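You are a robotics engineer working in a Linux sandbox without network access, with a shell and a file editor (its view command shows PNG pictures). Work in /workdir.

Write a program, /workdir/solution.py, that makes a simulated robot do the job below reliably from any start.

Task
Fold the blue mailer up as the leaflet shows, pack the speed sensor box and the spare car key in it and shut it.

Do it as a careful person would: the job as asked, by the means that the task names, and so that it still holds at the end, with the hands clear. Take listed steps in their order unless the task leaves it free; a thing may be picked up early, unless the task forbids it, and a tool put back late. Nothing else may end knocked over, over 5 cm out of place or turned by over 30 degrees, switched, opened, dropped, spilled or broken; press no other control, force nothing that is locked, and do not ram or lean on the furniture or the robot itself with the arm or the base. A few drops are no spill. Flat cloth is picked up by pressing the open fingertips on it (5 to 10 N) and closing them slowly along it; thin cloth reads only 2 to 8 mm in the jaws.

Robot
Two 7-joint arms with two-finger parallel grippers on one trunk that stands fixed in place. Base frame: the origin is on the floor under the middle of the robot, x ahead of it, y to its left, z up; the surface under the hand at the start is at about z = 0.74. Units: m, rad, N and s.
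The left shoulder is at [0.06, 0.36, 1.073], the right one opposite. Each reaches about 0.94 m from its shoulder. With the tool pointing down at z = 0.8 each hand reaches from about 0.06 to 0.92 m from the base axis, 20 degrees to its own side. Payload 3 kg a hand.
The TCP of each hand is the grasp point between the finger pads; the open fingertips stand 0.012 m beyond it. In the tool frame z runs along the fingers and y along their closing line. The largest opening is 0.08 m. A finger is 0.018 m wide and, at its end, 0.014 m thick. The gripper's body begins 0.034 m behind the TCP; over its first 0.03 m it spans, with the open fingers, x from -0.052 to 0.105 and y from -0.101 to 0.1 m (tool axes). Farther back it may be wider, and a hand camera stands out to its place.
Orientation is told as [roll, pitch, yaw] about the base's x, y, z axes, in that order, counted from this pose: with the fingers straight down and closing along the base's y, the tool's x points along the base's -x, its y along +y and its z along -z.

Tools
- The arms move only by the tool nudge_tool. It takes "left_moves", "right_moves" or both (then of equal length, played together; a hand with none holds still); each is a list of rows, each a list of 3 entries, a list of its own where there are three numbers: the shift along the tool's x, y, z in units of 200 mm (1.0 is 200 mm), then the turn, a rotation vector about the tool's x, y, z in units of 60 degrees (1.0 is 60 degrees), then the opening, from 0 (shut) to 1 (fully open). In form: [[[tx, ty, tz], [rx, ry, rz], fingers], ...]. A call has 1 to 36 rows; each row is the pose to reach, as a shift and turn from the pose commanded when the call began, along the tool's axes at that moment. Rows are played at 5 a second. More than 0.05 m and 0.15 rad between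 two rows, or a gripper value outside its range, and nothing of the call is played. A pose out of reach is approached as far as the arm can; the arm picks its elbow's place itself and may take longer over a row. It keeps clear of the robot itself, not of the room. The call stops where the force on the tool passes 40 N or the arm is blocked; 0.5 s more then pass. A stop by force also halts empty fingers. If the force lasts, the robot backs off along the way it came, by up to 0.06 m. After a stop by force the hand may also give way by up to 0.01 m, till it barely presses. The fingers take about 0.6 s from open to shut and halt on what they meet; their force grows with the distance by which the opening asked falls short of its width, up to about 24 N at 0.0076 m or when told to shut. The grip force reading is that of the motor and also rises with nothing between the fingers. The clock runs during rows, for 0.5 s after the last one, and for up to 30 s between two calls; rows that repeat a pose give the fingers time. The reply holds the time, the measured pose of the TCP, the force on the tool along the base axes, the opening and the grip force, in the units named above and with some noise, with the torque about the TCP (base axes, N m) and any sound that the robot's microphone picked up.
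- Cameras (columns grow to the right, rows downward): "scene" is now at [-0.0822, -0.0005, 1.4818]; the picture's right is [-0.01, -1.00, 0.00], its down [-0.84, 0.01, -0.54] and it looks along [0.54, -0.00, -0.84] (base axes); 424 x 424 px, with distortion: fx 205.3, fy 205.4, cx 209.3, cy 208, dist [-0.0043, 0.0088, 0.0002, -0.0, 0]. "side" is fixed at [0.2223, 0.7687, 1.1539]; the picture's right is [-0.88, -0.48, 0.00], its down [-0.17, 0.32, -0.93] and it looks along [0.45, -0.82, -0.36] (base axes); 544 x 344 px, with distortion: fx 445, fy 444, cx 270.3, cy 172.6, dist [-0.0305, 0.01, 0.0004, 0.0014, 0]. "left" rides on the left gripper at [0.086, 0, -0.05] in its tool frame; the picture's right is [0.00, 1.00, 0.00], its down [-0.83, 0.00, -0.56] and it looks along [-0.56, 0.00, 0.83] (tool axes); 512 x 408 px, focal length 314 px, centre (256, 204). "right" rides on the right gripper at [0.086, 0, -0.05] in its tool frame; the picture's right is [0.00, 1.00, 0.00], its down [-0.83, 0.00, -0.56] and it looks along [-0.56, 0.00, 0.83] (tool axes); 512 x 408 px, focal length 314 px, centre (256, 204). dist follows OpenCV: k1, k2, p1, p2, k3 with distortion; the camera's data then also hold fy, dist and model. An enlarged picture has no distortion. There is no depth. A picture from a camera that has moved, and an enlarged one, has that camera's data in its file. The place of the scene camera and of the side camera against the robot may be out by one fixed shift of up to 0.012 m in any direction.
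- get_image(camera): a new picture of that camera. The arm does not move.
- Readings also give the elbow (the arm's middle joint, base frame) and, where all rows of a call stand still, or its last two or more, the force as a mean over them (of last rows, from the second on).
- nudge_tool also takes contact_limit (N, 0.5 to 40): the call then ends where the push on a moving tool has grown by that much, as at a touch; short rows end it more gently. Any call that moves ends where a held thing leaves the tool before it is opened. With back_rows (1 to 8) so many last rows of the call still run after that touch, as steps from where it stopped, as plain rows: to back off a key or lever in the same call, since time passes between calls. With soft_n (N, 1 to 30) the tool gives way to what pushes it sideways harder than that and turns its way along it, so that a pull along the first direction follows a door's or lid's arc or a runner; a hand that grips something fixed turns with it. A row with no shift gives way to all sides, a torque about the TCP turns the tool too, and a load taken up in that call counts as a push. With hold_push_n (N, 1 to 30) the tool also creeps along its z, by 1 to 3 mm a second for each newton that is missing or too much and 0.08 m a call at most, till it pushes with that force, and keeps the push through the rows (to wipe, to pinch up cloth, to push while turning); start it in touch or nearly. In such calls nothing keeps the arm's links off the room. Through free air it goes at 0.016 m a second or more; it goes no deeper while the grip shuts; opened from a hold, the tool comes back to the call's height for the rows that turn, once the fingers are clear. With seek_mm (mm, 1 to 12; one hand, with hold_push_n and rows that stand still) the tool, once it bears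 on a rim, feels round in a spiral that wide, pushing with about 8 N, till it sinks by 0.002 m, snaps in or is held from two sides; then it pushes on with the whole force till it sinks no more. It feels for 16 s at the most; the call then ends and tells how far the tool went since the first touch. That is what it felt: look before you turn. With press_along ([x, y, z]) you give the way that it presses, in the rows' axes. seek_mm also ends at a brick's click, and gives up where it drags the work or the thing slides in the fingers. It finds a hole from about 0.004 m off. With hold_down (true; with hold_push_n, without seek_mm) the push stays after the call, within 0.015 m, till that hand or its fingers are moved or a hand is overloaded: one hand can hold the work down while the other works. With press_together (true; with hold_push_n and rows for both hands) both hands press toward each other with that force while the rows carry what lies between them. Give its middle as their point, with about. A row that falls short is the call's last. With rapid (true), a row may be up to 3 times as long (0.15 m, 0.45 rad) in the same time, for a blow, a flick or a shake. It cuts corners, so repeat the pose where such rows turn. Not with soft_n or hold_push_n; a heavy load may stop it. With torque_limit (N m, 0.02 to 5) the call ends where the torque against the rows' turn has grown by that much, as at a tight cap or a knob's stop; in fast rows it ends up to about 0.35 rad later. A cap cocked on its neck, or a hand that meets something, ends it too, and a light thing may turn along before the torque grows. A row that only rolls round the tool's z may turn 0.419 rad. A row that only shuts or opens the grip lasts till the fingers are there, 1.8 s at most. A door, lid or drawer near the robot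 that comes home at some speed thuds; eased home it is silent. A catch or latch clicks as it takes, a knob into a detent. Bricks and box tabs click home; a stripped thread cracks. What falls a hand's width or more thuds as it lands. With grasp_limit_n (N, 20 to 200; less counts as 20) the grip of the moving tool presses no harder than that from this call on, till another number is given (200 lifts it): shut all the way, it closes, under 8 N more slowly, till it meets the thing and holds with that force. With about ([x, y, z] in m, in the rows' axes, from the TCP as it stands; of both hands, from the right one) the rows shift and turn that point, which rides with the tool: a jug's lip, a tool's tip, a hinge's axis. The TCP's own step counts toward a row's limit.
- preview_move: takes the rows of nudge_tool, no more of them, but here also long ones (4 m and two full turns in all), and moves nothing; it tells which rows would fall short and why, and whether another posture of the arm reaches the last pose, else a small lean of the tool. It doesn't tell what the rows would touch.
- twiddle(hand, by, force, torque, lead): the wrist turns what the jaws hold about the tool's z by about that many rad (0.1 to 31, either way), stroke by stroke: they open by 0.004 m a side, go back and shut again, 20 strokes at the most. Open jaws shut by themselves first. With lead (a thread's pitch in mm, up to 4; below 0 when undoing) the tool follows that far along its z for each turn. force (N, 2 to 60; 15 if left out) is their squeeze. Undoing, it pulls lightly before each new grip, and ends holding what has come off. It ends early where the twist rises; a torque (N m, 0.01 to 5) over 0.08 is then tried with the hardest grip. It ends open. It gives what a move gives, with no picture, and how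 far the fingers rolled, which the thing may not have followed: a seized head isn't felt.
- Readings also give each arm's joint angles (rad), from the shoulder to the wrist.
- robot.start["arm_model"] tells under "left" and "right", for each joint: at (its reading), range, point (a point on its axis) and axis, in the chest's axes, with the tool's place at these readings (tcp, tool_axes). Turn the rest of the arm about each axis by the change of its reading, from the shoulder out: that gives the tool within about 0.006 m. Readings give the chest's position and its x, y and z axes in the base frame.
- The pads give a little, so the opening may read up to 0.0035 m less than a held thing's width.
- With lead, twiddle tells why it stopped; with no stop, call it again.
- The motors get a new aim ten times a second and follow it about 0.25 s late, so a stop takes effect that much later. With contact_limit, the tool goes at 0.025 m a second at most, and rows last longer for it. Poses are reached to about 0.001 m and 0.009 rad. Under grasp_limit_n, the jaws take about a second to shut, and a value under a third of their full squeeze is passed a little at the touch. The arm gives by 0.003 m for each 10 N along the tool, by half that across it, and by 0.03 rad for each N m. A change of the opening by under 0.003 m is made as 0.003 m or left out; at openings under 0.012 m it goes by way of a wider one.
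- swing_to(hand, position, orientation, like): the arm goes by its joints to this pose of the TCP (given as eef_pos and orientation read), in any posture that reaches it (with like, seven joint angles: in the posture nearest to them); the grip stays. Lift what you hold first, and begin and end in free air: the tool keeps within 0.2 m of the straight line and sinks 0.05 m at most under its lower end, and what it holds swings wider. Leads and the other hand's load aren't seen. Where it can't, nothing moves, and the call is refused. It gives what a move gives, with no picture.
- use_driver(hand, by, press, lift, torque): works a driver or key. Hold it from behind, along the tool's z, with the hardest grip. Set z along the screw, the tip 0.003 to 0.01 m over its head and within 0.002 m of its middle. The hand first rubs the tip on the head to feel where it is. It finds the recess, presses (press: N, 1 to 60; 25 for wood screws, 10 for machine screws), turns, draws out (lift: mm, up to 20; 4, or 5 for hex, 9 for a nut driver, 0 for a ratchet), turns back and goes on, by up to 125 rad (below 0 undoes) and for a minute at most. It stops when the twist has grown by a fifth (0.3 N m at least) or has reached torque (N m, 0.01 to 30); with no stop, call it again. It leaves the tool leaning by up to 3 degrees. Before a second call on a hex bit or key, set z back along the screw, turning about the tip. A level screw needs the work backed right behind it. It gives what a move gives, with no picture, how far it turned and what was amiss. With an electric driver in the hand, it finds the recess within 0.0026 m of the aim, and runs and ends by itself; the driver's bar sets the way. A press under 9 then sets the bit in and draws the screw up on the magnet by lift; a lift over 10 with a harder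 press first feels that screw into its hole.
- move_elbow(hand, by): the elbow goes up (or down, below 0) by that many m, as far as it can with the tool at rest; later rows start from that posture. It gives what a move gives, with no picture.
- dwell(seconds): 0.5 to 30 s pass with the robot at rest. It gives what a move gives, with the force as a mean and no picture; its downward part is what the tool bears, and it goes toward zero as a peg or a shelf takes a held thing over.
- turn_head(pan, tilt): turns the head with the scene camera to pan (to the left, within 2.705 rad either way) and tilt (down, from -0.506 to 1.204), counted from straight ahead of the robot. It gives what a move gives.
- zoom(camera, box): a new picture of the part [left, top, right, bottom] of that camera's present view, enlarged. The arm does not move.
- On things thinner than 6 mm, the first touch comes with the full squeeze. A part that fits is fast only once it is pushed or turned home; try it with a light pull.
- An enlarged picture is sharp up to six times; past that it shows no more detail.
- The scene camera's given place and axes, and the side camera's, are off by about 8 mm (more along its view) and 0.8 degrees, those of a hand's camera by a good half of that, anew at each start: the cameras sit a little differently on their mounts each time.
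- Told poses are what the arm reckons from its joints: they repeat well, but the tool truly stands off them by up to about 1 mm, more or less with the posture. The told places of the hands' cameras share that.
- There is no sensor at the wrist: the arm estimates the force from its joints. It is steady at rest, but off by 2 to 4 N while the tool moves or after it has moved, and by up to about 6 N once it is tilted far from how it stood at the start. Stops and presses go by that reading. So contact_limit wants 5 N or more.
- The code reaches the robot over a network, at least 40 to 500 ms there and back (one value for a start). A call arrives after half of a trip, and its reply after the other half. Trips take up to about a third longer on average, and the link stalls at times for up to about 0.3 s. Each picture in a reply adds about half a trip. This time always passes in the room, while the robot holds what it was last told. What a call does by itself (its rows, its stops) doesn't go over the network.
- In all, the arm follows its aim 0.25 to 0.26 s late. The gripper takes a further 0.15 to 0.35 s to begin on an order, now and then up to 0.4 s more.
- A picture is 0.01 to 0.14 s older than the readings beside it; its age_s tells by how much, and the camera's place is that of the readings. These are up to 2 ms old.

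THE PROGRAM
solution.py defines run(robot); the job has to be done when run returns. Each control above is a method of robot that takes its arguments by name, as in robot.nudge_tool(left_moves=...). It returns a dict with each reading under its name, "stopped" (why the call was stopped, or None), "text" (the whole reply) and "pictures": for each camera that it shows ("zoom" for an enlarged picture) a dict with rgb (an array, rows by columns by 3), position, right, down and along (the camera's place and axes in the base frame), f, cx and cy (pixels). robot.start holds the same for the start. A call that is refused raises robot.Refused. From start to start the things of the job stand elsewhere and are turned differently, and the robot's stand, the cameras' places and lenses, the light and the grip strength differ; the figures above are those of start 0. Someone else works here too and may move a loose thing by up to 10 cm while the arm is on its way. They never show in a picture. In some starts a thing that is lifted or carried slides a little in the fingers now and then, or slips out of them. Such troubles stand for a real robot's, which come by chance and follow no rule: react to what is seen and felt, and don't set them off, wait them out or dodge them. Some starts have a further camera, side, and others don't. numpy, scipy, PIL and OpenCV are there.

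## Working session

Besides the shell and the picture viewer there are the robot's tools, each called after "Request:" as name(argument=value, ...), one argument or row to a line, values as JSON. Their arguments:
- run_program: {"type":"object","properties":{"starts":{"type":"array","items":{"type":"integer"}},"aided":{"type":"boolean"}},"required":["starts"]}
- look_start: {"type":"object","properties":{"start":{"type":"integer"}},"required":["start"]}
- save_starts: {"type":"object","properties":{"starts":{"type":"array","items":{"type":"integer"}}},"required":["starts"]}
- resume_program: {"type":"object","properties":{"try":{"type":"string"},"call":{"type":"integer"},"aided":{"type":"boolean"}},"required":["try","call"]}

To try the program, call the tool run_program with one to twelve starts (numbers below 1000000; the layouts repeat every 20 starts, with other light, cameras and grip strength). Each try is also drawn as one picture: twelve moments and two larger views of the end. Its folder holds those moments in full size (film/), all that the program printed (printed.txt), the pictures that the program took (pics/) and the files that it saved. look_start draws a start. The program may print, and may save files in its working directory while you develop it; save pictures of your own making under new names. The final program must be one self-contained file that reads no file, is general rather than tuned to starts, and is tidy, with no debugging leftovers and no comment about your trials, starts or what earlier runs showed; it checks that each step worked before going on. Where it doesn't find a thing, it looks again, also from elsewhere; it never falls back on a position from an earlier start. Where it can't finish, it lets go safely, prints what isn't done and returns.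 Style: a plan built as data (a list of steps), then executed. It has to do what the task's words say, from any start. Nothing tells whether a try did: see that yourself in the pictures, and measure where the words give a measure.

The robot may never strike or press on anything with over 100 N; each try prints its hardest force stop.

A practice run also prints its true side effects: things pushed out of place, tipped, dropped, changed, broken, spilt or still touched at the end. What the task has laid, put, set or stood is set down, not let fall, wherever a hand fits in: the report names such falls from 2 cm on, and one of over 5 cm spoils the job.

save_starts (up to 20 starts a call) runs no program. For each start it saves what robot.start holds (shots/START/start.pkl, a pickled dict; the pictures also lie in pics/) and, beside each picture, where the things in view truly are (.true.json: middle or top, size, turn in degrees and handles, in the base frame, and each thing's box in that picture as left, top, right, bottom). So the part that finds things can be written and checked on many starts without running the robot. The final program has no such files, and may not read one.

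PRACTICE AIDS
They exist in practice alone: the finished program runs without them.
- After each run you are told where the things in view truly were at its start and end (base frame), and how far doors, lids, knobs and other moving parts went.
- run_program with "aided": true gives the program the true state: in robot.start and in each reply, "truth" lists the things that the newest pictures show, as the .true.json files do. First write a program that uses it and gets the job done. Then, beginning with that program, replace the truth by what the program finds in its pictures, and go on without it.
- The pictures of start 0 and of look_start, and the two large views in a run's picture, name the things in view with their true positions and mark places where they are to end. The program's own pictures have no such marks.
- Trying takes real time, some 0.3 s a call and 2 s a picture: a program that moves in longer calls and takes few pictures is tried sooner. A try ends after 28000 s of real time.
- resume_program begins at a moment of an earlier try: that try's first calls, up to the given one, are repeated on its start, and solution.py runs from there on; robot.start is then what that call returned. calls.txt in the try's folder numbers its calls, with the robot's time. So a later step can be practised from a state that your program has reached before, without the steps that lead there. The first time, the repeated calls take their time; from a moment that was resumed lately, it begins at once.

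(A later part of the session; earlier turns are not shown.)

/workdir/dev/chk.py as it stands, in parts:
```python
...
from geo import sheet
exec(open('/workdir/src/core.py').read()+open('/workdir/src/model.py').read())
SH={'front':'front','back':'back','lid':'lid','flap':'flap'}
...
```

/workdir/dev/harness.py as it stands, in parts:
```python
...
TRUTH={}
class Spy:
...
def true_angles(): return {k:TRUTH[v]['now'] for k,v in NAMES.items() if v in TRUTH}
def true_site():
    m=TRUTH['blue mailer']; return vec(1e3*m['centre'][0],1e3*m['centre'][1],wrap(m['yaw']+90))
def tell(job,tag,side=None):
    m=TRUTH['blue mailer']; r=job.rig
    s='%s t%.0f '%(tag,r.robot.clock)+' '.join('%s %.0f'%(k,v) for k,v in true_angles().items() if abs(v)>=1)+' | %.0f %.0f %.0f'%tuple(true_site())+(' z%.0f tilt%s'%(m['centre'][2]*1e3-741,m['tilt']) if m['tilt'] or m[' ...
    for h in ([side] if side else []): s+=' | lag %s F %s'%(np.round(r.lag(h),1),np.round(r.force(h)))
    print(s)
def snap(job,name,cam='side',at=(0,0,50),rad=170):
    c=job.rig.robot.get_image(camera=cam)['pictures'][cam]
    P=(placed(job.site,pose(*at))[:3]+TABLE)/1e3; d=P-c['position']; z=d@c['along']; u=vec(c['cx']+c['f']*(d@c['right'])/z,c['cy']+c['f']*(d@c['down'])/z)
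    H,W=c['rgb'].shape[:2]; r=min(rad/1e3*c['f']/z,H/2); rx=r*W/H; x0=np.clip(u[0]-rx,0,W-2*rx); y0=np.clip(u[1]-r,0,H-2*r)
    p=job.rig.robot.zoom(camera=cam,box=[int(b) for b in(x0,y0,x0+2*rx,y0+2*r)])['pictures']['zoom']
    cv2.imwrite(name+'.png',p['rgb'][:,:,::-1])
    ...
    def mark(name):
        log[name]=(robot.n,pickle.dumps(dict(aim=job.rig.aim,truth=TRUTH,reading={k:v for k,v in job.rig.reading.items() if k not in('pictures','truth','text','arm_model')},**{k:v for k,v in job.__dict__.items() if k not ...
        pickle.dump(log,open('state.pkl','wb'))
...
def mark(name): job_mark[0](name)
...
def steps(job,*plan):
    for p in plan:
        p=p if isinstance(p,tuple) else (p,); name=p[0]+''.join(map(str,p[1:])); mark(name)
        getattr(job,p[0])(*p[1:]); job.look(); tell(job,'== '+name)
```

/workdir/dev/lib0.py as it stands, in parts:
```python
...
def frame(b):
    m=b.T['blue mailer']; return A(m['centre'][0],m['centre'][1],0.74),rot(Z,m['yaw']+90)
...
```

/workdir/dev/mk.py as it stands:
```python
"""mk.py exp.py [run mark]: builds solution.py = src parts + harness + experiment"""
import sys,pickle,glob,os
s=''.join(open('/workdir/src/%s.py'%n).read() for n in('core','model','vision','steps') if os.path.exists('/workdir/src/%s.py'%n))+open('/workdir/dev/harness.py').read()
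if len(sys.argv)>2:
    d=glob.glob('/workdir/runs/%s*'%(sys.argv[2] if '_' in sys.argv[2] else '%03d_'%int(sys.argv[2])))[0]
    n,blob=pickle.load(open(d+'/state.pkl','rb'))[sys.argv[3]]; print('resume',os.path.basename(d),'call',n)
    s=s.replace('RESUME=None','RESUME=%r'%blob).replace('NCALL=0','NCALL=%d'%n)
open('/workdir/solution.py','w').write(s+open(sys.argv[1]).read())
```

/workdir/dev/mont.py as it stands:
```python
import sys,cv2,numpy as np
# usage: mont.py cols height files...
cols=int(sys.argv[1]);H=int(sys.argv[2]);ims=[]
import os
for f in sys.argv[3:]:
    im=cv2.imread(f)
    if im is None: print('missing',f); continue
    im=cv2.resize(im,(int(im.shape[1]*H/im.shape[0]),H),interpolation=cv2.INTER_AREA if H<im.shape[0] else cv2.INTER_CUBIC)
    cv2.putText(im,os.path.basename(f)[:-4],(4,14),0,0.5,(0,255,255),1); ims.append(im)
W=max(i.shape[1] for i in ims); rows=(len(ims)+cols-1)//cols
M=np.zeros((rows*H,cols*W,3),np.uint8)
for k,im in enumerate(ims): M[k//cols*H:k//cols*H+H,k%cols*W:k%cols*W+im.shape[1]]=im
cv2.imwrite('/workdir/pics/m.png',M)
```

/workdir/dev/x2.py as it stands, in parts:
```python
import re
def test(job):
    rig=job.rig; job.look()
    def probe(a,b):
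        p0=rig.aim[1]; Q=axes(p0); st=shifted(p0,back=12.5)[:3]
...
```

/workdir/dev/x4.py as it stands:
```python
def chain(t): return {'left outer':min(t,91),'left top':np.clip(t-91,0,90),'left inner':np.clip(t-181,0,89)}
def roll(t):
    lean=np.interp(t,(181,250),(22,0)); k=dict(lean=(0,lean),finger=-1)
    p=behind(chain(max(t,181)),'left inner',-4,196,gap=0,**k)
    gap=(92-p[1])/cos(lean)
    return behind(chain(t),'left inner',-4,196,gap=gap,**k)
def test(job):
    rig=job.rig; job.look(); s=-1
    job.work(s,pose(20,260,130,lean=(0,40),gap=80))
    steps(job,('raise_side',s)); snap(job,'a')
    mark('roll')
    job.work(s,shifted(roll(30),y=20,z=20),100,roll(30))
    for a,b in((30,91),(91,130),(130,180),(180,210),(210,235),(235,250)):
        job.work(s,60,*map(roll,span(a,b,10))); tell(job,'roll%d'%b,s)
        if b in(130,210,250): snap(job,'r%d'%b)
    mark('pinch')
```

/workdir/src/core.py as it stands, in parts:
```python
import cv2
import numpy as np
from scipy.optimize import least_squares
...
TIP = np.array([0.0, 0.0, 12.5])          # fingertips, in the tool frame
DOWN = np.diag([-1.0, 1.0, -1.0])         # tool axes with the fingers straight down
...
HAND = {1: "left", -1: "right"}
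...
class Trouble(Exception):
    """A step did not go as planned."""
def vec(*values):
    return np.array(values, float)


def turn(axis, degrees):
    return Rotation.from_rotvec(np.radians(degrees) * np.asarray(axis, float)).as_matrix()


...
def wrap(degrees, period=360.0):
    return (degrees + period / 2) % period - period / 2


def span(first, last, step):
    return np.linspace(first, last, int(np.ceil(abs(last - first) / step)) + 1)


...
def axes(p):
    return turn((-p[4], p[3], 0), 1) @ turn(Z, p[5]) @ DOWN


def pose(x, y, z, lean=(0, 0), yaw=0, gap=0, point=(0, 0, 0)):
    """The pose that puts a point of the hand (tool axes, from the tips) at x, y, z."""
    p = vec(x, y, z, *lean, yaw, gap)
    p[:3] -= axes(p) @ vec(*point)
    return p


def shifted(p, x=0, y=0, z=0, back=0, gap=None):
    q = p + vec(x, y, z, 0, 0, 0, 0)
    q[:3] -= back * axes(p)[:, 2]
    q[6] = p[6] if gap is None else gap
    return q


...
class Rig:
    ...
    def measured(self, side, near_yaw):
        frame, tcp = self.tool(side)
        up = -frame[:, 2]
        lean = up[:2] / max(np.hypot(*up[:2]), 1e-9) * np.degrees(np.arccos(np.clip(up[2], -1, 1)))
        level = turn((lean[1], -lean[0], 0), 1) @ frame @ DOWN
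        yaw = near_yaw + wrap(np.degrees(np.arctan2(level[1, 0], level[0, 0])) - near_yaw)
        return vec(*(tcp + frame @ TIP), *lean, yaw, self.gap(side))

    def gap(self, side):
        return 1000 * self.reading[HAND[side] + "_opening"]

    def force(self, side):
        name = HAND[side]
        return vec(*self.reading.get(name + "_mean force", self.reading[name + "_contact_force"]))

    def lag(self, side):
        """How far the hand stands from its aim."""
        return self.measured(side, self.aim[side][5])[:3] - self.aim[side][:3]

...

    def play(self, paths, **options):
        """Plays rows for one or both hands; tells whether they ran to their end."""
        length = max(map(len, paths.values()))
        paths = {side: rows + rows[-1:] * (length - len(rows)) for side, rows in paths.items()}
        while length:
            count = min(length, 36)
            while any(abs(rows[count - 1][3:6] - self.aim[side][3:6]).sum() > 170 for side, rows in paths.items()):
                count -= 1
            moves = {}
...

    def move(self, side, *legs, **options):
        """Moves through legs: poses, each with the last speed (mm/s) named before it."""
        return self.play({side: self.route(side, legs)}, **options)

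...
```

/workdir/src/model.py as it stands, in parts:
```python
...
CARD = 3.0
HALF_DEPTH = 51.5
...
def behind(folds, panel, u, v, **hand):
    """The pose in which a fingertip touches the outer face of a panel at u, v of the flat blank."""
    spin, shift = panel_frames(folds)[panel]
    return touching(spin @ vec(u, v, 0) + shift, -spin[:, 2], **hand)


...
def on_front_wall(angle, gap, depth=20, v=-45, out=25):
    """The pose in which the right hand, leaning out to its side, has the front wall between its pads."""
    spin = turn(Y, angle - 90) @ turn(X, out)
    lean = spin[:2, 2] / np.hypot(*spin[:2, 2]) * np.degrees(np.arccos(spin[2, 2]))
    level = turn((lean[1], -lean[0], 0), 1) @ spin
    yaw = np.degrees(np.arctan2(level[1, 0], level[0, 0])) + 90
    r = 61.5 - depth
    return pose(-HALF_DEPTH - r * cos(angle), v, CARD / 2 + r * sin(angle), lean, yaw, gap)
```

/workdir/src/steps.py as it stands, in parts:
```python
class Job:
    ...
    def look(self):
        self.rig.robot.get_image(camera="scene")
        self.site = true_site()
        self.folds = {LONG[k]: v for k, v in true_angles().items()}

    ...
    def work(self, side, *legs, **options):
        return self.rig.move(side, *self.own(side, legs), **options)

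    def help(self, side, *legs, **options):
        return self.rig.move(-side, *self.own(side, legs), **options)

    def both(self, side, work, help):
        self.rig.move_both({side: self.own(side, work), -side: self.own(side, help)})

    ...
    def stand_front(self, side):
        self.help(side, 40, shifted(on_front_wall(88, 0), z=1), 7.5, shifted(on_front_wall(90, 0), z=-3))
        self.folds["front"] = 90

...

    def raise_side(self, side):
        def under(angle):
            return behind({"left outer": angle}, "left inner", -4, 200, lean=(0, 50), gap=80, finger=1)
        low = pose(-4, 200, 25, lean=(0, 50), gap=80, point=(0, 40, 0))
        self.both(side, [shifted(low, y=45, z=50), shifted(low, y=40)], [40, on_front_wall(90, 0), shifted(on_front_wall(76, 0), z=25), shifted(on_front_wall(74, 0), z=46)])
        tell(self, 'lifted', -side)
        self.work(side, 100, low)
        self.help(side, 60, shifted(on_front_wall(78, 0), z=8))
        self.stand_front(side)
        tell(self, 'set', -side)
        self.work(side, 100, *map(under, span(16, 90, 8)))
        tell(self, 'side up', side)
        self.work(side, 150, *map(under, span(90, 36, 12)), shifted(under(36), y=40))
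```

Request:
resume_program(
  try="029_start17",
  call=72,
  aided=true,
)

```text
start 17: the program ran to its end; ended at 221 s after 24 calls; force stops 0; side effects: pp mailer front is still touched; pp mailer right front ear is still touched; picture: runs/030_start17/film.png
truly, at the start (base frame, m): blue mailer middle [0.588, 0.063, 0.741], turned -89.0 degrees; speed sensor box middle [0.503, 0.408, 0.75], turned 7.0 degrees; blue mailer inside top [0.592, 0.063, 0.743], turned -89.0 degrees; spare car key middle [0.597, -0.227, 0.748], turned -106.0 degrees; blue mailer right inner wall middle [0.59, -0.123, 0.741], turned to -0.0 degrees (shut 90.0, open 0.0); blue mailer right wall top middle [0.589, -0.09, 0.741], turned to -0.0 degrees (shut 90.0, open 0.0); blue mailer right outer wall middle [0.589, -0.056, 0.741], turned to -0.0 degrees (shut 90.0, open 0.0); blue mailer right front ear middle [0.508, -0.046, 0.741], turned to -0.0 degrees (shut 90.0, open 0.0); blue mailer right back ear middle [0.669, -0.044, 0.741], turned to 0.0 degrees (shut 90.0, open 0.0); blue mailer left inner wall middle [0.585, 0.248, 0.741], turned to -0.0 degrees (shut 90.0, open 0.0); blue mailer front wall middle [0.506, 0.062, 0.741], turned to 0.0 degrees (shut 90.0, open 0.0); blue mailer left wall top middle [0.586, 0.215, 0.741], turned to -0.0 degrees (shut 90.0, open 0.0); blue mailer right lid wing middle [0.751, -0.035, 0.741], turned to 0.0 degrees (shut 90.0, open 0.0); blue mailer back wall middle [0.67, 0.064, 0.741], turned to -0.0 degrees (shut 90.0, open 0.0); blue mailer left outer wall middle [0.586, 0.182, 0.741], turned to -0.0 degrees (shut 90.0, open 0.0); blue mailer left front ear middle [0.506, 0.169, 0.741], turned to -0.0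 degrees (shut 90.0, open 0.0)
truly, at the end (base frame, m): blue mailer middle [0.571, 0.006, 0.741], turned -89.0 degrees; speed sensor box middle [0.503, 0.408, 0.75], turned 7.0 degrees; blue mailer inside top [0.575, 0.006, 0.743], turned -89.0 degrees; spare car key middle [0.624, -0.235, 0.748], turned -132.0 degrees; blue mailer right front ear middle [0.545, -0.083, 0.769], turned to 79.7 degrees (shut 90.0, open 0.0); blue mailer right back ear middle [0.614, -0.084, 0.776], turned to 74.6 degrees (shut 90.0, open 0.0); blue mailer left front ear middle [0.541, 0.097, 0.769], turned to 73.1 degrees (shut 90.0, open 0.0); blue mailer front wall middle [0.521, 0.005, 0.772], turned to 92.8 degrees (shut 90.0, open 0.0); blue mailer right outer wall middle [0.573, -0.113, 0.741], turned to -0.0 degrees (shut 90.0, open 0.0); blue mailer right wall top middle [0.574, -0.147, 0.742], turned to 0.3 degrees (shut 90.0, open 0.0); blue mailer left outer wall middle [0.569, 0.125, 0.742], turned to -0.0 degrees (shut 90.0, open 0.0); blue mailer left back ear middle [0.611, 0.098, 0.776], turned to 74.2 degrees (shut 90.0, open 0.0); blue mailer back wall middle [0.633, 0.007, 0.77], turned to 70.0 degrees (shut 90.0, open 0.0); blue mailer right lid wing middle [0.662, -0.092, 0.846], turned to 0.0 degrees (shut 90.0, open 0.0); blue mailer right inner wall middle [0.574, -0.18, 0.742], turned to 0.5 degrees (shut 90.0, open 0.0); blue mailer left wall top middle [0.569, 0.159, 0.742], turned to 0.0 degrees (shut 90.0, open 0.0)
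truly, parts that move: blue mailer right inner wall turns from 90 (shut) to 0 (open) degrees: -0 at the start, -0 to 4 on the way, 0.5 at the end; blue mailer right wall top turns from 90 (shut) to 0 (open) degrees: -0 at the start, -0.3 to 4 on the way, 0.3 at the end; blue mailer right outer wall turns from 90 (shut) to 0 (open) degrees: -0 at the start, -0 to 2.9 on the way, -0 at the end; blue mailer right front ear turns from 90 (shut) to 0 (open) degrees: -0 at the start, -0 to 131.3 on the way, 79.7 at the end; blue mailer right back ear turns from 90 (shut) to 0 (open) degrees: 0 at the start, -0.7 to 132.5 on the way, 74.6 at the end; blue mailer left inner wall turns from 90 (shut) to 0 (open) degrees: -0 at the start, -0 to -0 on the way, -0 at the end; blue mailer front wall turns from 90 (shut) to 0 (open) degrees: 0 at the start, 0 to 92.8 on the way, 92.8 at the end; blue mailer left wall top turns from 90 (shut) to 0 (open) degrees: -0 at the start, -0 to 0.1 on the way, 0 at the end
lifted t193 front 53 back 71 flap 2 fearL 73 bearL 74 fearR 74 bearR 75 | 568 5 0 z28 tilt21 | lag [ 0.6 -0.1 -0.6] F [ 0. -2. -0.]
set t197 front 90 back 70 flap 2 fearL 73 bearL 74 fearR 74 bearR 75 | 573 5 0 | lag [0.9 0.1 2.6] F [ 0. -0.  8.]
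side up t201 front 90 back 70 flap 1 fearL 73 bearL 74 fearR 74 bearR 75 | 573 5 0 | lag [ 0.4 -1.1  0.3] F [ 0. -2. -2.]
== raise_side-1 t203 front 90 back 70 flap 1 fearL 73 bearL 74 fearR 74 bearR 75 | 573 5 0
roll91 t210 front 90 back 70 flap 1 fearL 73 bearL 74 fearR 74 bearR 75 | 573 5 0 | lag [-0.4 -0.5 -0.4] F [ 0. -1. -3.]
roll130 t211 front 90 back 70 flap 1 fearL 73 bearL 74 fearR 74 bearR 75 | 573 5 0 | lag [-0.3 -0.5 -0.5] F [ 1. -1. -2.]
roll180 t214 front 90 back 70 flap 1 fearL 73 bearL 74 fearR 76 bearR 75 | 573 5 0 | lag [0.4 0.1 2.9] F [-1. -2.  9.]
roll210 t216 front 92 back 70 flap 1 fearL 73 bearL 74 fearR 77 bearR 75 | 571 6 1 | lag [ 3.3 -0.3  9.6] F [ 2. -1. 20.]
roll235 t218 front 93 back 70 flap 1 fearL 73 bearL 74 fearR 80 bearR 75 | 571 6 1 | lag [ 4.2  1.9 15.9] F [-1.  1. 31.]
roll250 t220 front 93 back 70 flap 1 fearL 73 bearL 74 fearR 80 bearR 75 | 571 6 1 | lag [ 4.6  1.7 18.8] F [-1.  2. 36.]
marks {'raise_side-1': 74, 'roll': 83, 'pinch': 96, 'end': 96}
```

```bash
cd /workdir; python3 - <<'E'
s=open('src/core.py').read()
s=s.replace('''def shifted(p,''','''def pose_of(tips, frame, near_yaw, gap):
    up = -frame[:, 2]
    lean = up[:2] / max(np.hypot(*up[:2]), 1e-9) * np.degrees(np.arccos(np.clip(up[2], -1, 1)))
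    level = turn((lean[1], -lean[0], 0), 1) @ frame @ DOWN
    yaw = near_yaw + wrap(np.degrees(np.arctan2(level[1, 0], level[0, 0])) - near_yaw)
    return vec(*tips, *lean, yaw, gap)


def swung(p, axis, degrees, pivot):
    """A pose turned about an axis through pivot."""
    spin = turn(axis, degrees)
    return pose_of(vec(*pivot) + spin @ (p[:3] - pivot), spin @ axes(p), p[5], p[6])


def shifted(p,''')
a=s.index('        up = -frame[:, 2]\n        lean'); b=s.index('    def gap(self')
s=s[:a]+'        return pose_of(tcp + frame @ TIP, frame, near_yaw, self.gap(side))\n\n'+s[b:]
open('src/core.py','w').write(s)
s=open('src/model.py').read()
a=s.index('    spin = turn(Y, angle - 90)')
s=s[:a]+'''    upright = pose(-HALF_DEPTH, v, 63 - depth, (0, -out), 90, gap)
    return swung(upright, Y, angle - 90, (-HALF_DEPTH, 0, CARD / 2))
'''
open('src/model.py','w').write(s)
s=open('src/steps.py').read()
a=s.index('    def raise_side')
s=s[:a]+'''    def raise_side(self, side):
        def under(angle):
            return behind({"left outer": angle}, "left inner", -20, 200, lean=(0, 50), gap=80, finger=1)
        low = pose(-20, 200, 25, lean=(0, 50), gap=80, point=(0, 40, 0))
        level = on_front_wall(self.rest, 0)
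        self.both(side, [shifted(low, y=45, z=50), shifted(low, y=40)], [40, on_front_wall(90, 0), level, swung(level, X, 8, (0, -130, 0))])
        tell(self, 'lifted', -side); snap(self,'lift')
        self.work(side, 100, low)
        self.help(side, 40, shifted(level, z=1))
        self.stand_front(side)
        tell(self, 'set', -side)
        self.work(side, 100, *map(under, span(16, 90, 8)))
        tell(self, 'side up', side)
        self.work(side, 150, *map(under, span(90, 36, 12)), shifted(under(36), y=40))
'''
open('src/steps.py','w').write(s)
E
sed -i 's/job.look(); s=-1/job.look(); s=-1; job.rest=78/' dev/x4.py
sed -i "s/    mark('roll')/    if job.folds['right outer']<20: return\n    mark('roll')/" dev/x4.py
python3 dev/mk.py dev/x4.py 29 end
```

```text
resume 029_start17 call 72
```

Request:
resume_program(
  try="029_start17",
  call=72,
  aided=true,
)

```text
start 17: the program ran to its end; ended at 221 s after 26 calls; force stops 0; side effects: pp mailer front is still touched; pp mailer right inner is still touched; picture: runs/031_start17/film.png
truly, at the start (base frame, m): blue mailer middle [0.588, 0.063, 0.741], turned -89.0 degrees; speed sensor box middle [0.503, 0.408, 0.75], turned 7.0 degrees; blue mailer inside top [0.592, 0.063, 0.743], turned -89.0 degrees; spare car key middle [0.597, -0.227, 0.748], turned -106.0 degrees; blue mailer right inner wall middle [0.59, -0.123, 0.741], turned to -0.0 degrees (shut 90.0, open 0.0); blue mailer right wall top middle [0.589, -0.09, 0.741], turned to -0.0 degrees (shut 90.0, open 0.0); blue mailer right outer wall middle [0.589, -0.056, 0.741], turned to -0.0 degrees (shut 90.0, open 0.0); blue mailer right front ear middle [0.508, -0.046, 0.741], turned to -0.0 degrees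 (shut 90.0, open 0.0); blue mailer right back ear middle [0.669, -0.044, 0.741], turned to 0.0 degrees (shut 90.0, open 0.0); blue mailer left inner wall middle [0.585, 0.248, 0.741], turned to -0.0 degrees (shut 90.0, open 0.0); blue mailer front wall middle [0.506, 0.062, 0.741], turned to 0.0 degrees (shut 90.0, open 0.0); blue mailer left wall top middle [0.586, 0.215, 0.741], turned to -0.0 degrees (shut 90.0, open 0.0); blue mailer right lid wing middle [0.751, -0.035, 0.741], turned to 0.0 degrees (shut 90.0, open 0.0); blue mailer back wall middle [0.67, 0.064, 0.741], turned to -0.0 degrees (shut 90.0, open 0.0); blue mailer left outer wall middle [0.586, 0.182, 0.741], turned to -0.0 degrees (shut 90.0, open 0.0); blue mailer left front ear middle [0.506, 0.169, 0.741], turned to -0.0 degrees (shut 90.0, open 0.0)
truly, at the end (base frame, m): blue mailer middle [0.573, 0.005, 0.741], turned -90.0 degrees; speed sensor box middle [0.503, 0.408, 0.75], turned 7.0 degrees; blue mailer inside top [0.577, 0.005, 0.743], turned -90.0 degrees; spare car key middle [0.624, -0.235, 0.748], turned -132.0 degrees; blue mailer right inner wall middle [0.573, -0.067, 0.779], turned to 96.0 degrees (shut 90.0, open 0.0); blue mailer right outer wall middle [0.573, -0.084, 0.772], turned to 88.7 degrees (shut 90.0, open 0.0); blue mailer right wall top middle [0.573, -0.082, 0.804], turned to 60.3 degrees (shut 90.0, open 0.0); blue mailer right front ear middle [0.544, -0.08, 0.771], turned to 89.3 degrees (shut 90.0, open 0.0); blue mailer right back ear middle [0.614, -0.081, 0.777], turned to 88.9 degrees (shut 90.0, open 0.0); blue mailer left front ear middle [0.543, 0.096, 0.771], turned to 73.1 degrees (shut 90.0, open 0.0); blue mailer front wall middle [0.521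, 0.005, 0.772], turned to 89.4 degrees (shut 90.0, open 0.0); blue mailer left outer wall middle [0.573, 0.124, 0.742], turned to 0.7 degrees (shut 90.0, open 0.0); blue mailer back wall middle [0.636, 0.005, 0.77], turned to 68.6 degrees (shut 90.0, open 0.0); blue mailer left back ear middle [0.615, 0.096, 0.776], turned to 74.2 degrees (shut 90.0, open 0.0); blue mailer right lid wing middle [0.665, -0.095, 0.845], turned to 0.0 degrees (shut 90.0, open 0.0); blue mailer left wall top middle [0.573, 0.158, 0.742], turned to 1.3 degrees (shut 90.0, open 0.0)
truly, parts that move: blue mailer right inner wall turns from 90 (shut) to 0 (open) degrees: -0 at the start, -0 to 96 on the way, 96 at the end; blue mailer right wall top turns from 90 (shut) to 0 (open) degrees: -0 at the start, -0.3 to 69.5 on the way, 60.3 at the end; blue mailer right outer wall turns from 90 (shut) to 0 (open) degrees: -0 at the start, -0 to 90.4 on the way, 88.7 at the end; blue mailer right front ear turns from 90 (shut) to 0 (open) degrees: -0 at the start, -0 to 90.1 on the way, 89.3 at the end; blue mailer right back ear turns from 90 (shut) to 0 (open) degrees: 0 at the start, 0 to 95.2 on the way, 88.9 at the end; blue mailer left inner wall turns from 90 (shut) to 0 (open) degrees: -0 at the start, -0 to 1 on the way, 1 at the end; blue mailer front wall turns from 90 (shut) to 0 (open) degrees: 0 at the start, 0 to 89.6 on the way, 89.4 at the end; blue mailer left wall top turns from 90 (shut) to 0 (open) degrees: -0 at the start, -0 to 1.4 on the way, 1.3 at the end
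lifted t192 front 76 back 74 flap 2 fearL 73 bearL 74 outerL 5 topL 1 innerL 1 fearR 74 bearR 75 | 572 6 0 z17 tilt8 | lag [ 0.5 -0.3 -0.6] F [-0. -2.  0.]
set t197 front 90 back 73 flap 2 fearL 73 bearL 74 topL 1 innerL 1 fearR 74 bearR 75 outerR 10 topR 6 innerR 5 | 572 5 0 | lag [ 0.8 -0.1  2.7] F [-0.  0.  8.]
side up t200 front 89 back 70 flap 2 fearL 73 bearL 74 topL 1 innerL 1 fearR 88 bearR 85 outerR 80 topR 12 innerR 7 | 574 5 0 | lag [-0.9 -0.2 -0.3] F [ 0. -3. -2.]
== raise_side-1 t202 front 89 back 70 flap 2 fearL 73 bearL 74 topL 1 innerL 1 fearR 83 bearR 75 outerR 36 topR 5 innerR 1 | 574 5 0
roll91 t209 front 89 back 69 flap 2 fearL 73 bearL 74 topL 1 innerL 1 fearR 89 bearR 88 outerR 86 topR 9 innerR 4 | 573 5 0 | lag [-1.1  0.4  0.4] F [-1. -2. -2.]
roll130 t211 front 89 back 69 flap 2 fearL 73 bearL 74 topL 1 innerL 1 fearR 90 bearR 90 outerR 90 topR 28 innerR 13 | 573 5 0 | lag [-0.4 -0.4 -0.3] F [ 1. -4. -1.]
roll180 t213 front 89 back 69 flap 2 fearL 73 bearL 74 topL 1 innerL 1 fearR 90 bearR 95 outerR 90 topR 63 innerR 29 | 573 5 0 | lag [-1.1  0.   0.7] F [ 1. -4.  2.]
roll210 t215 front 89 back 69 flap 2 fearL 73 bearL 74 topL 1 innerL 1 fearR 89 bearR 93 outerR 89 topR 70 innerR 50 | 573 5 0 | lag [-0.1 -0.1  1.2] F [-2. -2.  3.]
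roll235 t218 front 89 back 69 flap 2 fearL 73 bearL 74 topL 1 innerL 1 fearR 89 bearR 89 outerR 88 topR 64 innerR 80 | 573 5 0 | lag [-0.5  0.1  1. ] F [ 1. -0.  3.]
roll250 t220 front 89 back 69 flap 2 fearL 73 bearL 74 topL 1 innerL 1 fearR 89 bearR 89 outerR 89 topR 61 innerR 95 | 573 5 0 | lag [-1.2  0.7  1.5] F [-0.  2.  2.]
marks {'raise_side-1': 74, 'roll': 85, 'pinch': 98, 'end': 98}
```

```bash
cd /workdir; python3 dev/mont.py 3 380 runs/031_start17/{lift,a,r130,r210,r250}.png
```

```text
(no output)
```

View /workdir/pics/m.png

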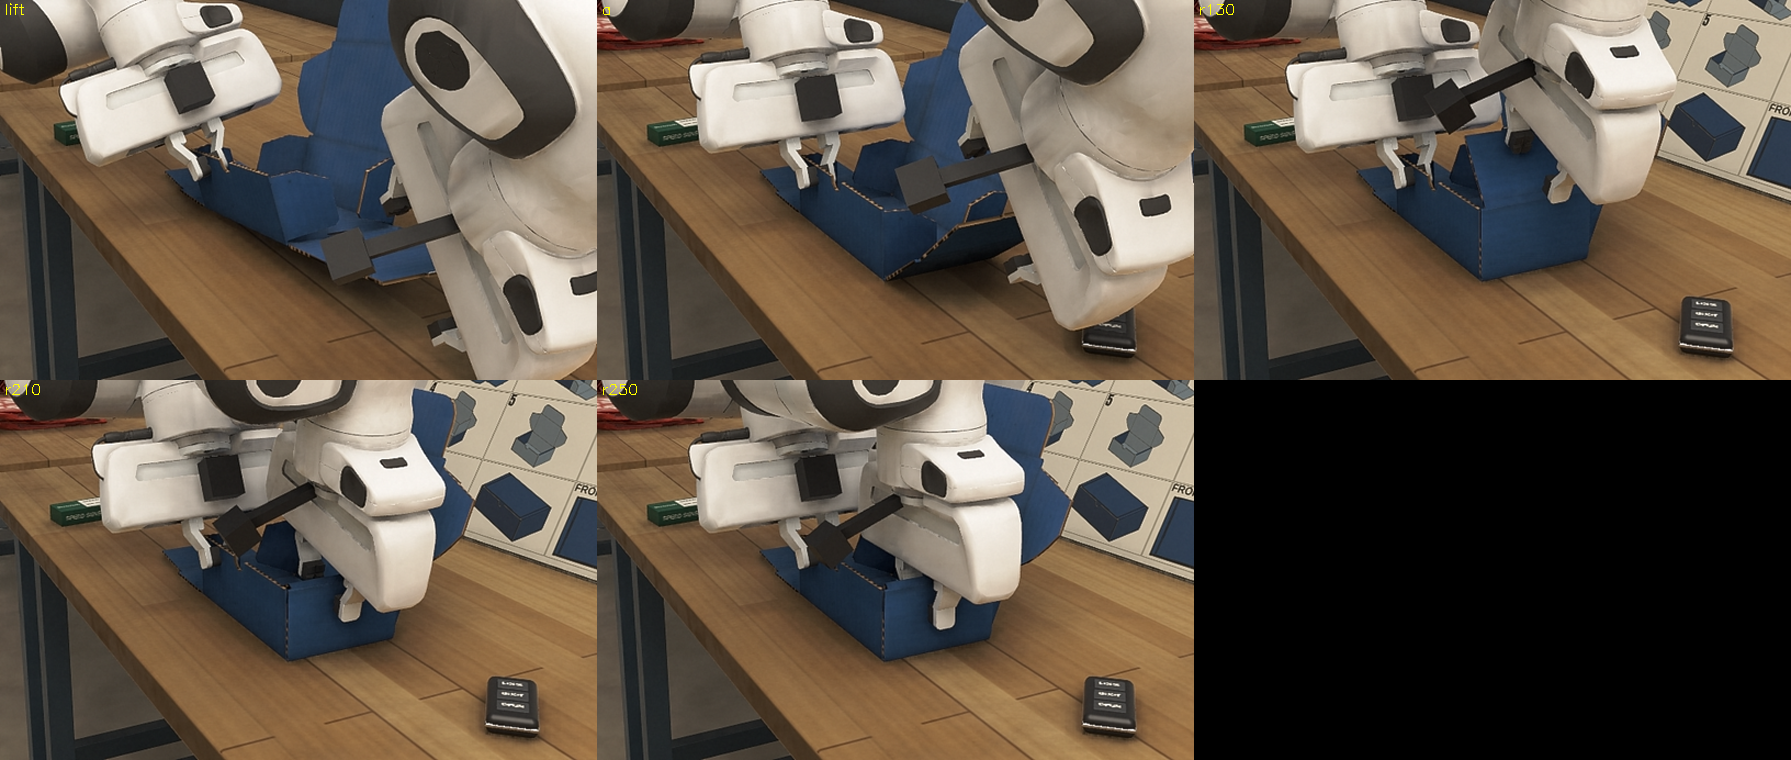

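```bash
cd /workdir; cat > dev/x5.py <<'E'
def sounds(job):
    t=job.rig.reading['text']
    for l in t.splitlines():
        if any(k in l.lower() for k in('sound','click','thud','heard','microph')): print('   ',l[:160])
def test(job):
    rig=job.rig; s=-1
    print(np.round(rig.aim[s],1))
    job.work(s,30,pose(-4,85,24,gap=12),pose(-4,85,24,gap=0),pose(-4,85,24,gap=0)); tell(job,'pinch',s); sounds(job); print(rig.gap(s)); print(rig.reading.keys())
    job.work(s,10,pose(-4,85,19,gap=0)); tell(job,'down',s); sounds(job); print(rig.gap(s))
    snap(job,'a')
    job.work(s,30,pose(-4,85,22,gap=0),pose(-4,78,22,gap=40)); tell(job,'open',s); sounds(job)
    job.work(s,100,pose(-4,78,100,gap=40),220,pose(0,200,160,gap=40)); job.look(); tell(job,'off',s); snap(job,'b'); snap(job,'c','scene')
E
python3 dev/mk.py dev/x5.py 31 end
```

```text
resume 031_start17 call 98
```

Request:
resume_program(
  try="031_start17",
  call=98,
  aided=true,
)

```text
start 17: the program ran to its end; ended at 230 s after 11 calls; force stops 0; side effects: pp mailer front is still touched; picture: runs/032_start17/film.png
truly, at the start (base frame, m): blue mailer middle [0.588, 0.063, 0.741], turned -89.0 degrees; speed sensor box middle [0.503, 0.408, 0.75], turned 7.0 degrees; blue mailer inside top [0.592, 0.063, 0.743], turned -89.0 degrees; spare car key middle [0.597, -0.227, 0.748], turned -106.0 degrees; blue mailer right inner wall middle [0.59, -0.123, 0.741], turned to -0.0 degrees (shut 90.0, open 0.0); blue mailer right wall top middle [0.589, -0.09, 0.741], turned to -0.0 degrees (shut 90.0, open 0.0); blue mailer right outer wall middle [0.589, -0.056, 0.741], turned to -0.0 degrees (shut 90.0, open 0.0); blue mailer right front ear middle [0.508, -0.046, 0.741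], turned to -0.0 degrees (shut 90.0, open 0.0); blue mailer right back ear middle [0.669, -0.044, 0.741], turned to 0.0 degrees (shut 90.0, open 0.0); blue mailer left inner wall middle [0.585, 0.248, 0.741], turned to -0.0 degrees (shut 90.0, open 0.0); blue mailer front wall middle [0.506, 0.062, 0.741], turned to 0.0 degrees (shut 90.0, open 0.0); blue mailer left wall top middle [0.586, 0.215, 0.741], turned to -0.0 degrees (shut 90.0, open 0.0); blue mailer right lid wing middle [0.751, -0.035, 0.741], turned to 0.0 degrees (shut 90.0, open 0.0); blue mailer back wall middle [0.67, 0.064, 0.741], turned to -0.0 degrees (shut 90.0, open 0.0); blue mailer left outer wall middle [0.586, 0.182, 0.741], turned to -0.0 degrees (shut 90.0, open 0.0); blue mailer left front ear middle [0.506, 0.169, 0.741], turned to -0.0 degrees (shut 90.0, open 0.0)
truly, at the end (base frame, m): blue mailer middle [0.573, 0.004, 0.741], turned -90.0 degrees; speed sensor box middle [0.503, 0.408, 0.75], turned 7.0 degrees; blue mailer inside top [0.577, 0.004, 0.743], turned -90.0 degrees; spare car key middle [0.624, -0.235, 0.748], turned -132.0 degrees; blue mailer left front ear middle [0.542, 0.096, 0.771], turned to 73.1 degrees (shut 90.0, open 0.0); blue mailer front wall middle [0.521, 0.004, 0.772], turned to 89.6 degrees (shut 90.0, open 0.0); blue mailer left outer wall middle [0.573, 0.123, 0.742], turned to 0.7 degrees (shut 90.0, open 0.0); blue mailer left back ear middle [0.615, 0.096, 0.777], turned to 74.2 degrees (shut 90.0, open 0.0); blue mailer left wall top middle [0.572, 0.157, 0.742], turned to 1.3 degrees (shut 90.0, open 0.0); blue mailer back wall middle [0.636, 0.005, 0.77], turned to 67.6 degrees (shut 90.0, open 0.0); blue mailer right front ear middle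 [0.543, -0.082, 0.771], turned to 85.8 degrees (shut 90.0, open 0.0); blue mailer right wall top middle [0.573, -0.123, 0.792], turned to 36.5 degrees (shut 90.0, open 0.0); blue mailer right inner wall middle [0.573, -0.097, 0.808], turned to 67.9 degrees (shut 90.0, open 0.0); blue mailer right lid wing middle [0.666, -0.095, 0.844], turned to 0.0 degrees (shut 90.0, open 0.0); blue mailer left inner wall middle [0.572, 0.19, 0.744], turned to 1.0 degrees (shut 90.0, open 0.0); blue mailer lid middle [0.666, 0.005, 0.844], turned to 0.3 degrees (shut 90.0, open 0.0)
truly, parts that move: blue mailer right inner wall turns from 90 (shut) to 0 (open) degrees: -0 at the start, -0 to 121.8 on the way, 67.9 at the end; blue mailer right wall top turns from 90 (shut) to 0 (open) degrees: -0 at the start, -0.3 to 69.5 on the way, 36.5 at the end; blue mailer right outer wall turns from 90 (shut) to 0 (open) degrees: -0 at the start, -0 to 90.4 on the way, 88.6 at the end; blue mailer right front ear turns from 90 (shut) to 0 (open) degrees: -0 at the start, -0 to 90.1 on the way, 85.8 at the end; blue mailer right back ear turns from 90 (shut) to 0 (open) degrees: 0 at the start, 0 to 95.2 on the way, 88.8 at the end; blue mailer left inner wall turns from 90 (shut) to 0 (open) degrees: -0 at the start, -0 to 1 on the way, 1 at the end; blue mailer front wall turns from 90 (shut) to 0 (open) degrees: 0 at the start, 0 to 89.6 on the way, 89.6 at the end; blue mailer left wall top turns from 90 (shut) to 0 (open) degrees: -0 at the start, -0 to 1.4 on the way, 1.3 at the end
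[570.  -73.7  25.2   0.    0.    0.   26.6]
pinch t222 front 89 back 68 flap 2 fearL 73 bearL 74 topL 1 innerL 1 fearR 90 bearR 90 outerR 90 topR 58 innerR 121 | 573 5 0 | lag [-0.8 -0.5  0.2] F [-0. -2.  0.]
8.8
dict_keys(['stopped', 'text', 'clock', 'left_eef_pos', 'left_orientation', 'left_contact_force', 'left_mean force', 'left_wrist_torque', 'left_opening', 'left_finger_force', 'left_joint angles', 'left_elbow', 'right_eef_pos', 'right_orientation', 'right_contact_force', 'right_mean force', 'right_wrist_torque', 'right_opening', 'right_finger_force', 'right_joint angles', 'right_elbow', "right joints allow a turn about the tool's z of", 'chest position', 'chest axes', 'head pan, tilt', 'truth', 'pictures'])
down t224 front 89 back 68 flap 2 fearL 73 bearL 74 topL 1 innerL 1 fearR 90 bearR 90 outerR 90 topR 58 innerR 122 | 573 5 0 | lag [-0.8 -0.4  5.2] F [-4. -4. 11.]
8.8
open t226 front 89 back 68 flap 2 fearL 73 bearL 74 topL 1 innerL 1 fearR 89 bearR 89 outerR 89 topR 48 innerR 104 | 573 5 0 | lag [-0.7  0.1 -0.1] F [-1.  0.  1.]
off t228 front 90 back 68 flap 2 fearL 73 bearL 74 topL 1 innerL 1 fearR 86 bearR 89 outerR 89 topR 36 innerR 68 | 573 4 0 | lag [-0.9  0.   0.2] F [-0.  1. -1.]
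marks {'end': 109}
```

```bash
cd /workdir
cat >> dev/harness.py <<'E'
def sounds(job):
    for l in job.rig.reading['text'].splitlines():
        if any(k in l.lower() for k in('sound','click','thud','heard','microph')): print('   ',l[:160])
def brief(job,tag,keys,side=None):
    a=true_angles(); r=job.rig
    print(tag,' '.join('%s %.0f'%(k,a[k]) for k in keys.split() if k in a),'| %.0f %.0f %.0f'%tuple(true_site()),'z%.0f t%s'%(TRUTH['blue mailer']['centre'][2]*1e3-741,TRUTH['blue mailer']['tilt']),*(['| lag %s F %s gap %.1f'%(np.round(r.lag(side),1),np.round(r.force(side)),r.gap(side))] if side else [])); sounds(job)
E
cat > dev/x5.py <<'E'
def on_flap(angle,gap): return swung(pose(51.5,-50,198,(0,-25),90,gap),Y,90-angle,(51.5,0,1.5))
def test(job):
    rig=job.rig; s=-1; K='front back lid fearR bearR outerR topR innerR'
    job.work(s,30,pose(-4,85,25,gap=14)); brief(job,'loose',K,s)
    job.help(s,20,on_front_wall(85,0),on_front_wall(85,40),220,shifted(on_front_wall(85,40),z=70),pose(0,-150,240,(0,-25),90,40)); brief(job,'front free',K,s)
    b=true_angles()['back']
    job.help(s,shifted(on_flap(b,40),back=40),100,on_flap(b,40),on_flap(b,0),60,*[shifted(on_flap(a,0),z=-1.5) for a in span(b,93,6)]); brief(job,'back up',K,-s)
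    for z in(21,18,15):
        job.work(s,10,pose(-4,85,z,gap=14)); brief(job,'press%d'%z,K,s)
    job.work(s,pose(-4,85,15,gap=0),pose(-4,85,15,gap=0)); brief(job,'pinch',K,s); snap(job,'a')
    job.work(s,10,pose(-4,85,20,gap=0))
    job.help(s,on_flap(93,40),shifted(on_flap(93,40),back=40),pose(-40,-150,240,(0,-25),90,40)); brief(job,'back free',K,s)
    mark('backfree')
    f=true_angles()['front']
    job.help(s,shifted(on_front_wall(f,40),z=60),120,on_front_wall(f,40),on_front_wall(f,0),20,on_front_wall(93,0)); brief(job,'front up',K,-s)
    for z in(18,15,13):
        job.work(s,10,pose(-4,85,z,gap=0)); brief(job,'press%d'%z,K,s)
    job.work(s,pose(-4,85,13,gap=14),pose(-4,85,13,gap=14)); brief(job,'loose',K,s)
    job.work(s,pose(-4,85,13,gap=0),pose(-4,85,13,gap=0)); brief(job,'pinch',K,s)
    job.work(s,30,pose(-4,85,22,gap=0),pose(-4,78,22,gap=40)); brief(job,'open',K,s)
    job.work(s,100,pose(-4,78,100,gap=40),220,pose(0,200,160,gap=40)); job.look(); brief(job,'off',K,s); snap(job,'b'); snap(job,'c','scene')
E
python3 dev/mk.py dev/x5.py 31 end
```

```text
resume 031_start17 call 98
```

Request:
resume_program(
  try="031_start17",
  call=98,
  aided=true,
)

```text
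start 17: the program ran to its end; ended at 224 s after 5 calls; force stops 0; side effects: pp mailer front is still touched; pp mailer right side is still touched; pp mailer right inner is still touched; picture: runs/033_start17/film.png
truly, at the start (base frame, m): blue mailer middle [0.588, 0.063, 0.741], turned -89.0 degrees; speed sensor box middle [0.503, 0.408, 0.75], turned 7.0 degrees; blue mailer inside top [0.592, 0.063, 0.743], turned -89.0 degrees; spare car key middle [0.597, -0.227, 0.748], turned -106.0 degrees; blue mailer right inner wall middle [0.59, -0.123, 0.741], turned to -0.0 degrees (shut 90.0, open 0.0); blue mailer right wall top middle [0.589, -0.09, 0.741], turned to -0.0 degrees (shut 90.0, open 0.0); blue mailer right outer wall middle [0.589, -0.056, 0.741], turned to -0.0 degrees (shut 90.0, open 0.0); blue mailer right front ear middle [0.508, -0.046, 0.741], turned to -0.0 degrees (shut 90.0, open 0.0); blue mailer right back ear middle [0.669, -0.044, 0.741], turned to 0.0 degrees (shut 90.0, open 0.0); blue mailer left inner wall middle [0.585, 0.248, 0.741], turned to -0.0 degrees (shut 90.0, open 0.0); blue mailer front wall middle [0.506, 0.062, 0.741], turned to 0.0 degrees (shut 90.0, open 0.0); blue mailer left wall top middle [0.586, 0.215, 0.741], turned to -0.0 degrees (shut 90.0, open 0.0); blue mailer right lid wing middle [0.751, -0.035, 0.741], turned to 0.0 degrees (shut 90.0, open 0.0); blue mailer back wall middle [0.67, 0.064, 0.741], turned to -0.0 degrees (shut 90.0, open 0.0); blue mailer left outer wall middle [0.586, 0.182, 0.741], turned to -0.0 degrees (shut 90.0, open 0.0); blue mailer left front ear middle [0.506, 0.169, 0.741], turned to -0.0 degrees (shut 90.0, open 0.0)
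truly, at the end (base frame, m): blue mailer middle [0.572, 0.004, 0.741], turned -90.0 degrees; speed sensor box middle [0.503, 0.408, 0.75], turned 7.0 degrees; blue mailer inside top [0.576, 0.004, 0.743], turned -90.0 degrees; spare car key middle [0.624, -0.235, 0.748], turned -132.0 degrees; blue mailer right inner wall middle [0.572, -0.074, 0.778], turned to 120.6 degrees (shut 90.0, open 0.0); blue mailer right outer wall middle [0.572, -0.085, 0.772], turned to 90.2 degrees (shut 90.0, open 0.0); blue mailer right wall top middle [0.572, -0.082, 0.805], turned to 48.9 degrees (shut 90.0, open 0.0); blue mailer right front ear middle [0.543, -0.081, 0.771], turned to 89.7 degrees (shut 90.0, open 0.0); blue mailer right back ear middle [0.614, -0.081, 0.777], turned to 89.6 degrees (shut 90.0, open 0.0); blue mailer left front ear middle [0.542, 0.095, 0.771], turned to 73.1 degrees (shut 90.0, open 0.0); blue mailer front wall middle [0.521, 0.004, 0.772], turned to 89.6 degrees (shut 90.0, open 0.0); blue mailer left outer wall middle [0.573, 0.123, 0.742], turned to 0.7 degrees (shut 90.0, open 0.0); blue mailer left back ear middle [0.615, 0.095, 0.777], turned to 74.2 degrees (shut 90.0, open 0.0); blue mailer back wall middle [0.635, 0.004, 0.77], turned to 68.0 degrees (shut 90.0, open 0.0); blue mailer right lid wing middle [0.665, -0.096, 0.845], turned to 0.0 degrees (shut 90.0, open 0.0); blue mailer left wall top middle [0.573, 0.156, 0.742], turned to 1.3 degrees (shut 90.0, open 0.0)
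truly, parts that move: blue mailer right inner wall turns from 90 (shut) to 0 (open) degrees: -0 at the start, -0 to 122 on the way, 120.6 at the end; blue mailer right wall top turns from 90 (shut) to 0 (open) degrees: -0 at the start, -0 to 60.5 on the way, 48.9 at the end; blue mailer right outer wall turns from 90 (shut) to 0 (open) degrees: -0 at the start, -0 to 90.3 on the way, 90.2 at the end; blue mailer right front ear turns from 90 (shut) to 0 (open) degrees: -0 at the start, -0 to 89.8 on the way, 89.7 at the end; blue mailer right back ear turns from 90 (shut) to 0 (open) degrees: 0 at the start, 0 to 89.7 on the way, 89.6 at the end; blue mailer left inner wall turns from 90 (shut) to 0 (open) degrees: -0 at the start, -0 to -0 on the way, -0 at the end; blue mailer front wall turns from 90 (shut) to 0 (open) degrees: 0 at the start, 0 to 89.6 on the way, 89.6 at the end; blue mailer left wall top turns from 90 (shut) to 0 (open) degrees: -0 at the start, -0 to 1.3 on the way, 1.3 at the end
HALT the arm was stopped: stopped in row 2 (right hand): the held thing left the tool; the commanded pose is now the measured one
halt t223 front 89 back 68 flap 2 fearL 73 bearL 74 topL 1 innerL 1 fearR 90 bearR 90 outerR 90 topR 50 innerR 119 | 572 4 0 | lag [ 0.4 -1.1  2.8] F [-1. -4.  0.]
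halt t223 front 89 back 68 flap 2 fearL 73 bearL 74 topL 1 innerL 1 fearR 90 bearR 90 outerR 90 topR 50 innerR 119 | 572 4 0 | lag [0. 0. 0.] F [-1.  3.  2.]
marks {'end': 103}
```

```bash
cd /workdir; python3 - <<'E'
s=open('src/core.py').read()
a=s.index('    def play(self'); b=s.index('    def move(self')
s=s[:a]+'''    def play(self, paths, carrying=False, **options):
        """Plays rows for one or both hands; tells whether they ran to their end."""
        length = max(map(len, paths.values()))
        paths = {side: rows + rows[-1:] * (length - len(rows)) for side, rows in paths.items()}
        while length := len(next(iter(paths.values()))):
            count = min(length, 36)
            while any(abs(rows[count - 1][3:6] - self.aim[side][3:6]).sum() > 170 for side, rows in paths.items()):
                count -= 1
            moves = {HAND[side] + "_moves": [self.row(side, p) for p in rows[:count]] for side, rows in paths.items()}
            self.reading = self.robot.nudge_tool(**moves, **options)
            stop = self.reading["stopped"] or next(
                (line for line in self.reading["text"].splitlines() if "out of reach" in line), None)
            if stop:
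                count = min(count, int((re.findall(r"row (\\d+)", stop) or [count])[0]))
            for side, rows in paths.items():
                self.aim[side] = rows[count - 1].copy()
                if stop:
                    self.aim[side][:6] = self.measured(side, self.aim[side][5])[:6]
            if not stop:
                paths = {side: rows[count:] for side, rows in paths.items()}
            elif "left the tool" in stop and not carrying:
                paths = {side: [self.aim[side] + (rows[count - 1] - self.aim[side]) * share for share in (1 / 3, 2 / 3, 1)]
                         + rows[count:] for side, rows in paths.items()}
            elif "contact_limit" in options and "out of reach" not in stop:
                return False
            else:
                raise Trouble(stop)
        return True

    def row(self, side, p):
        start, frame = shifted(self.aim[side], back=TIP[2])[:3], axes(self.aim[side])
        return [((shifted(p, back=TIP[2])[:3] - start) @ frame / 200).tolist(),
                (Rotation.from_matrix(frame.T @ axes(p)).as_rotvec(degrees=True) / 60).tolist(),
                float(np.clip(p[6] / 80, 0, 1))]

'''+s[b:]
s=s.replace('import cv2\n','import re\n\nimport cv2\n')
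open('src/core.py','w').write(s)
E
python3 dev/mk.py dev/x5.py 31 end
```

```text
resume 031_start17 call 98
```

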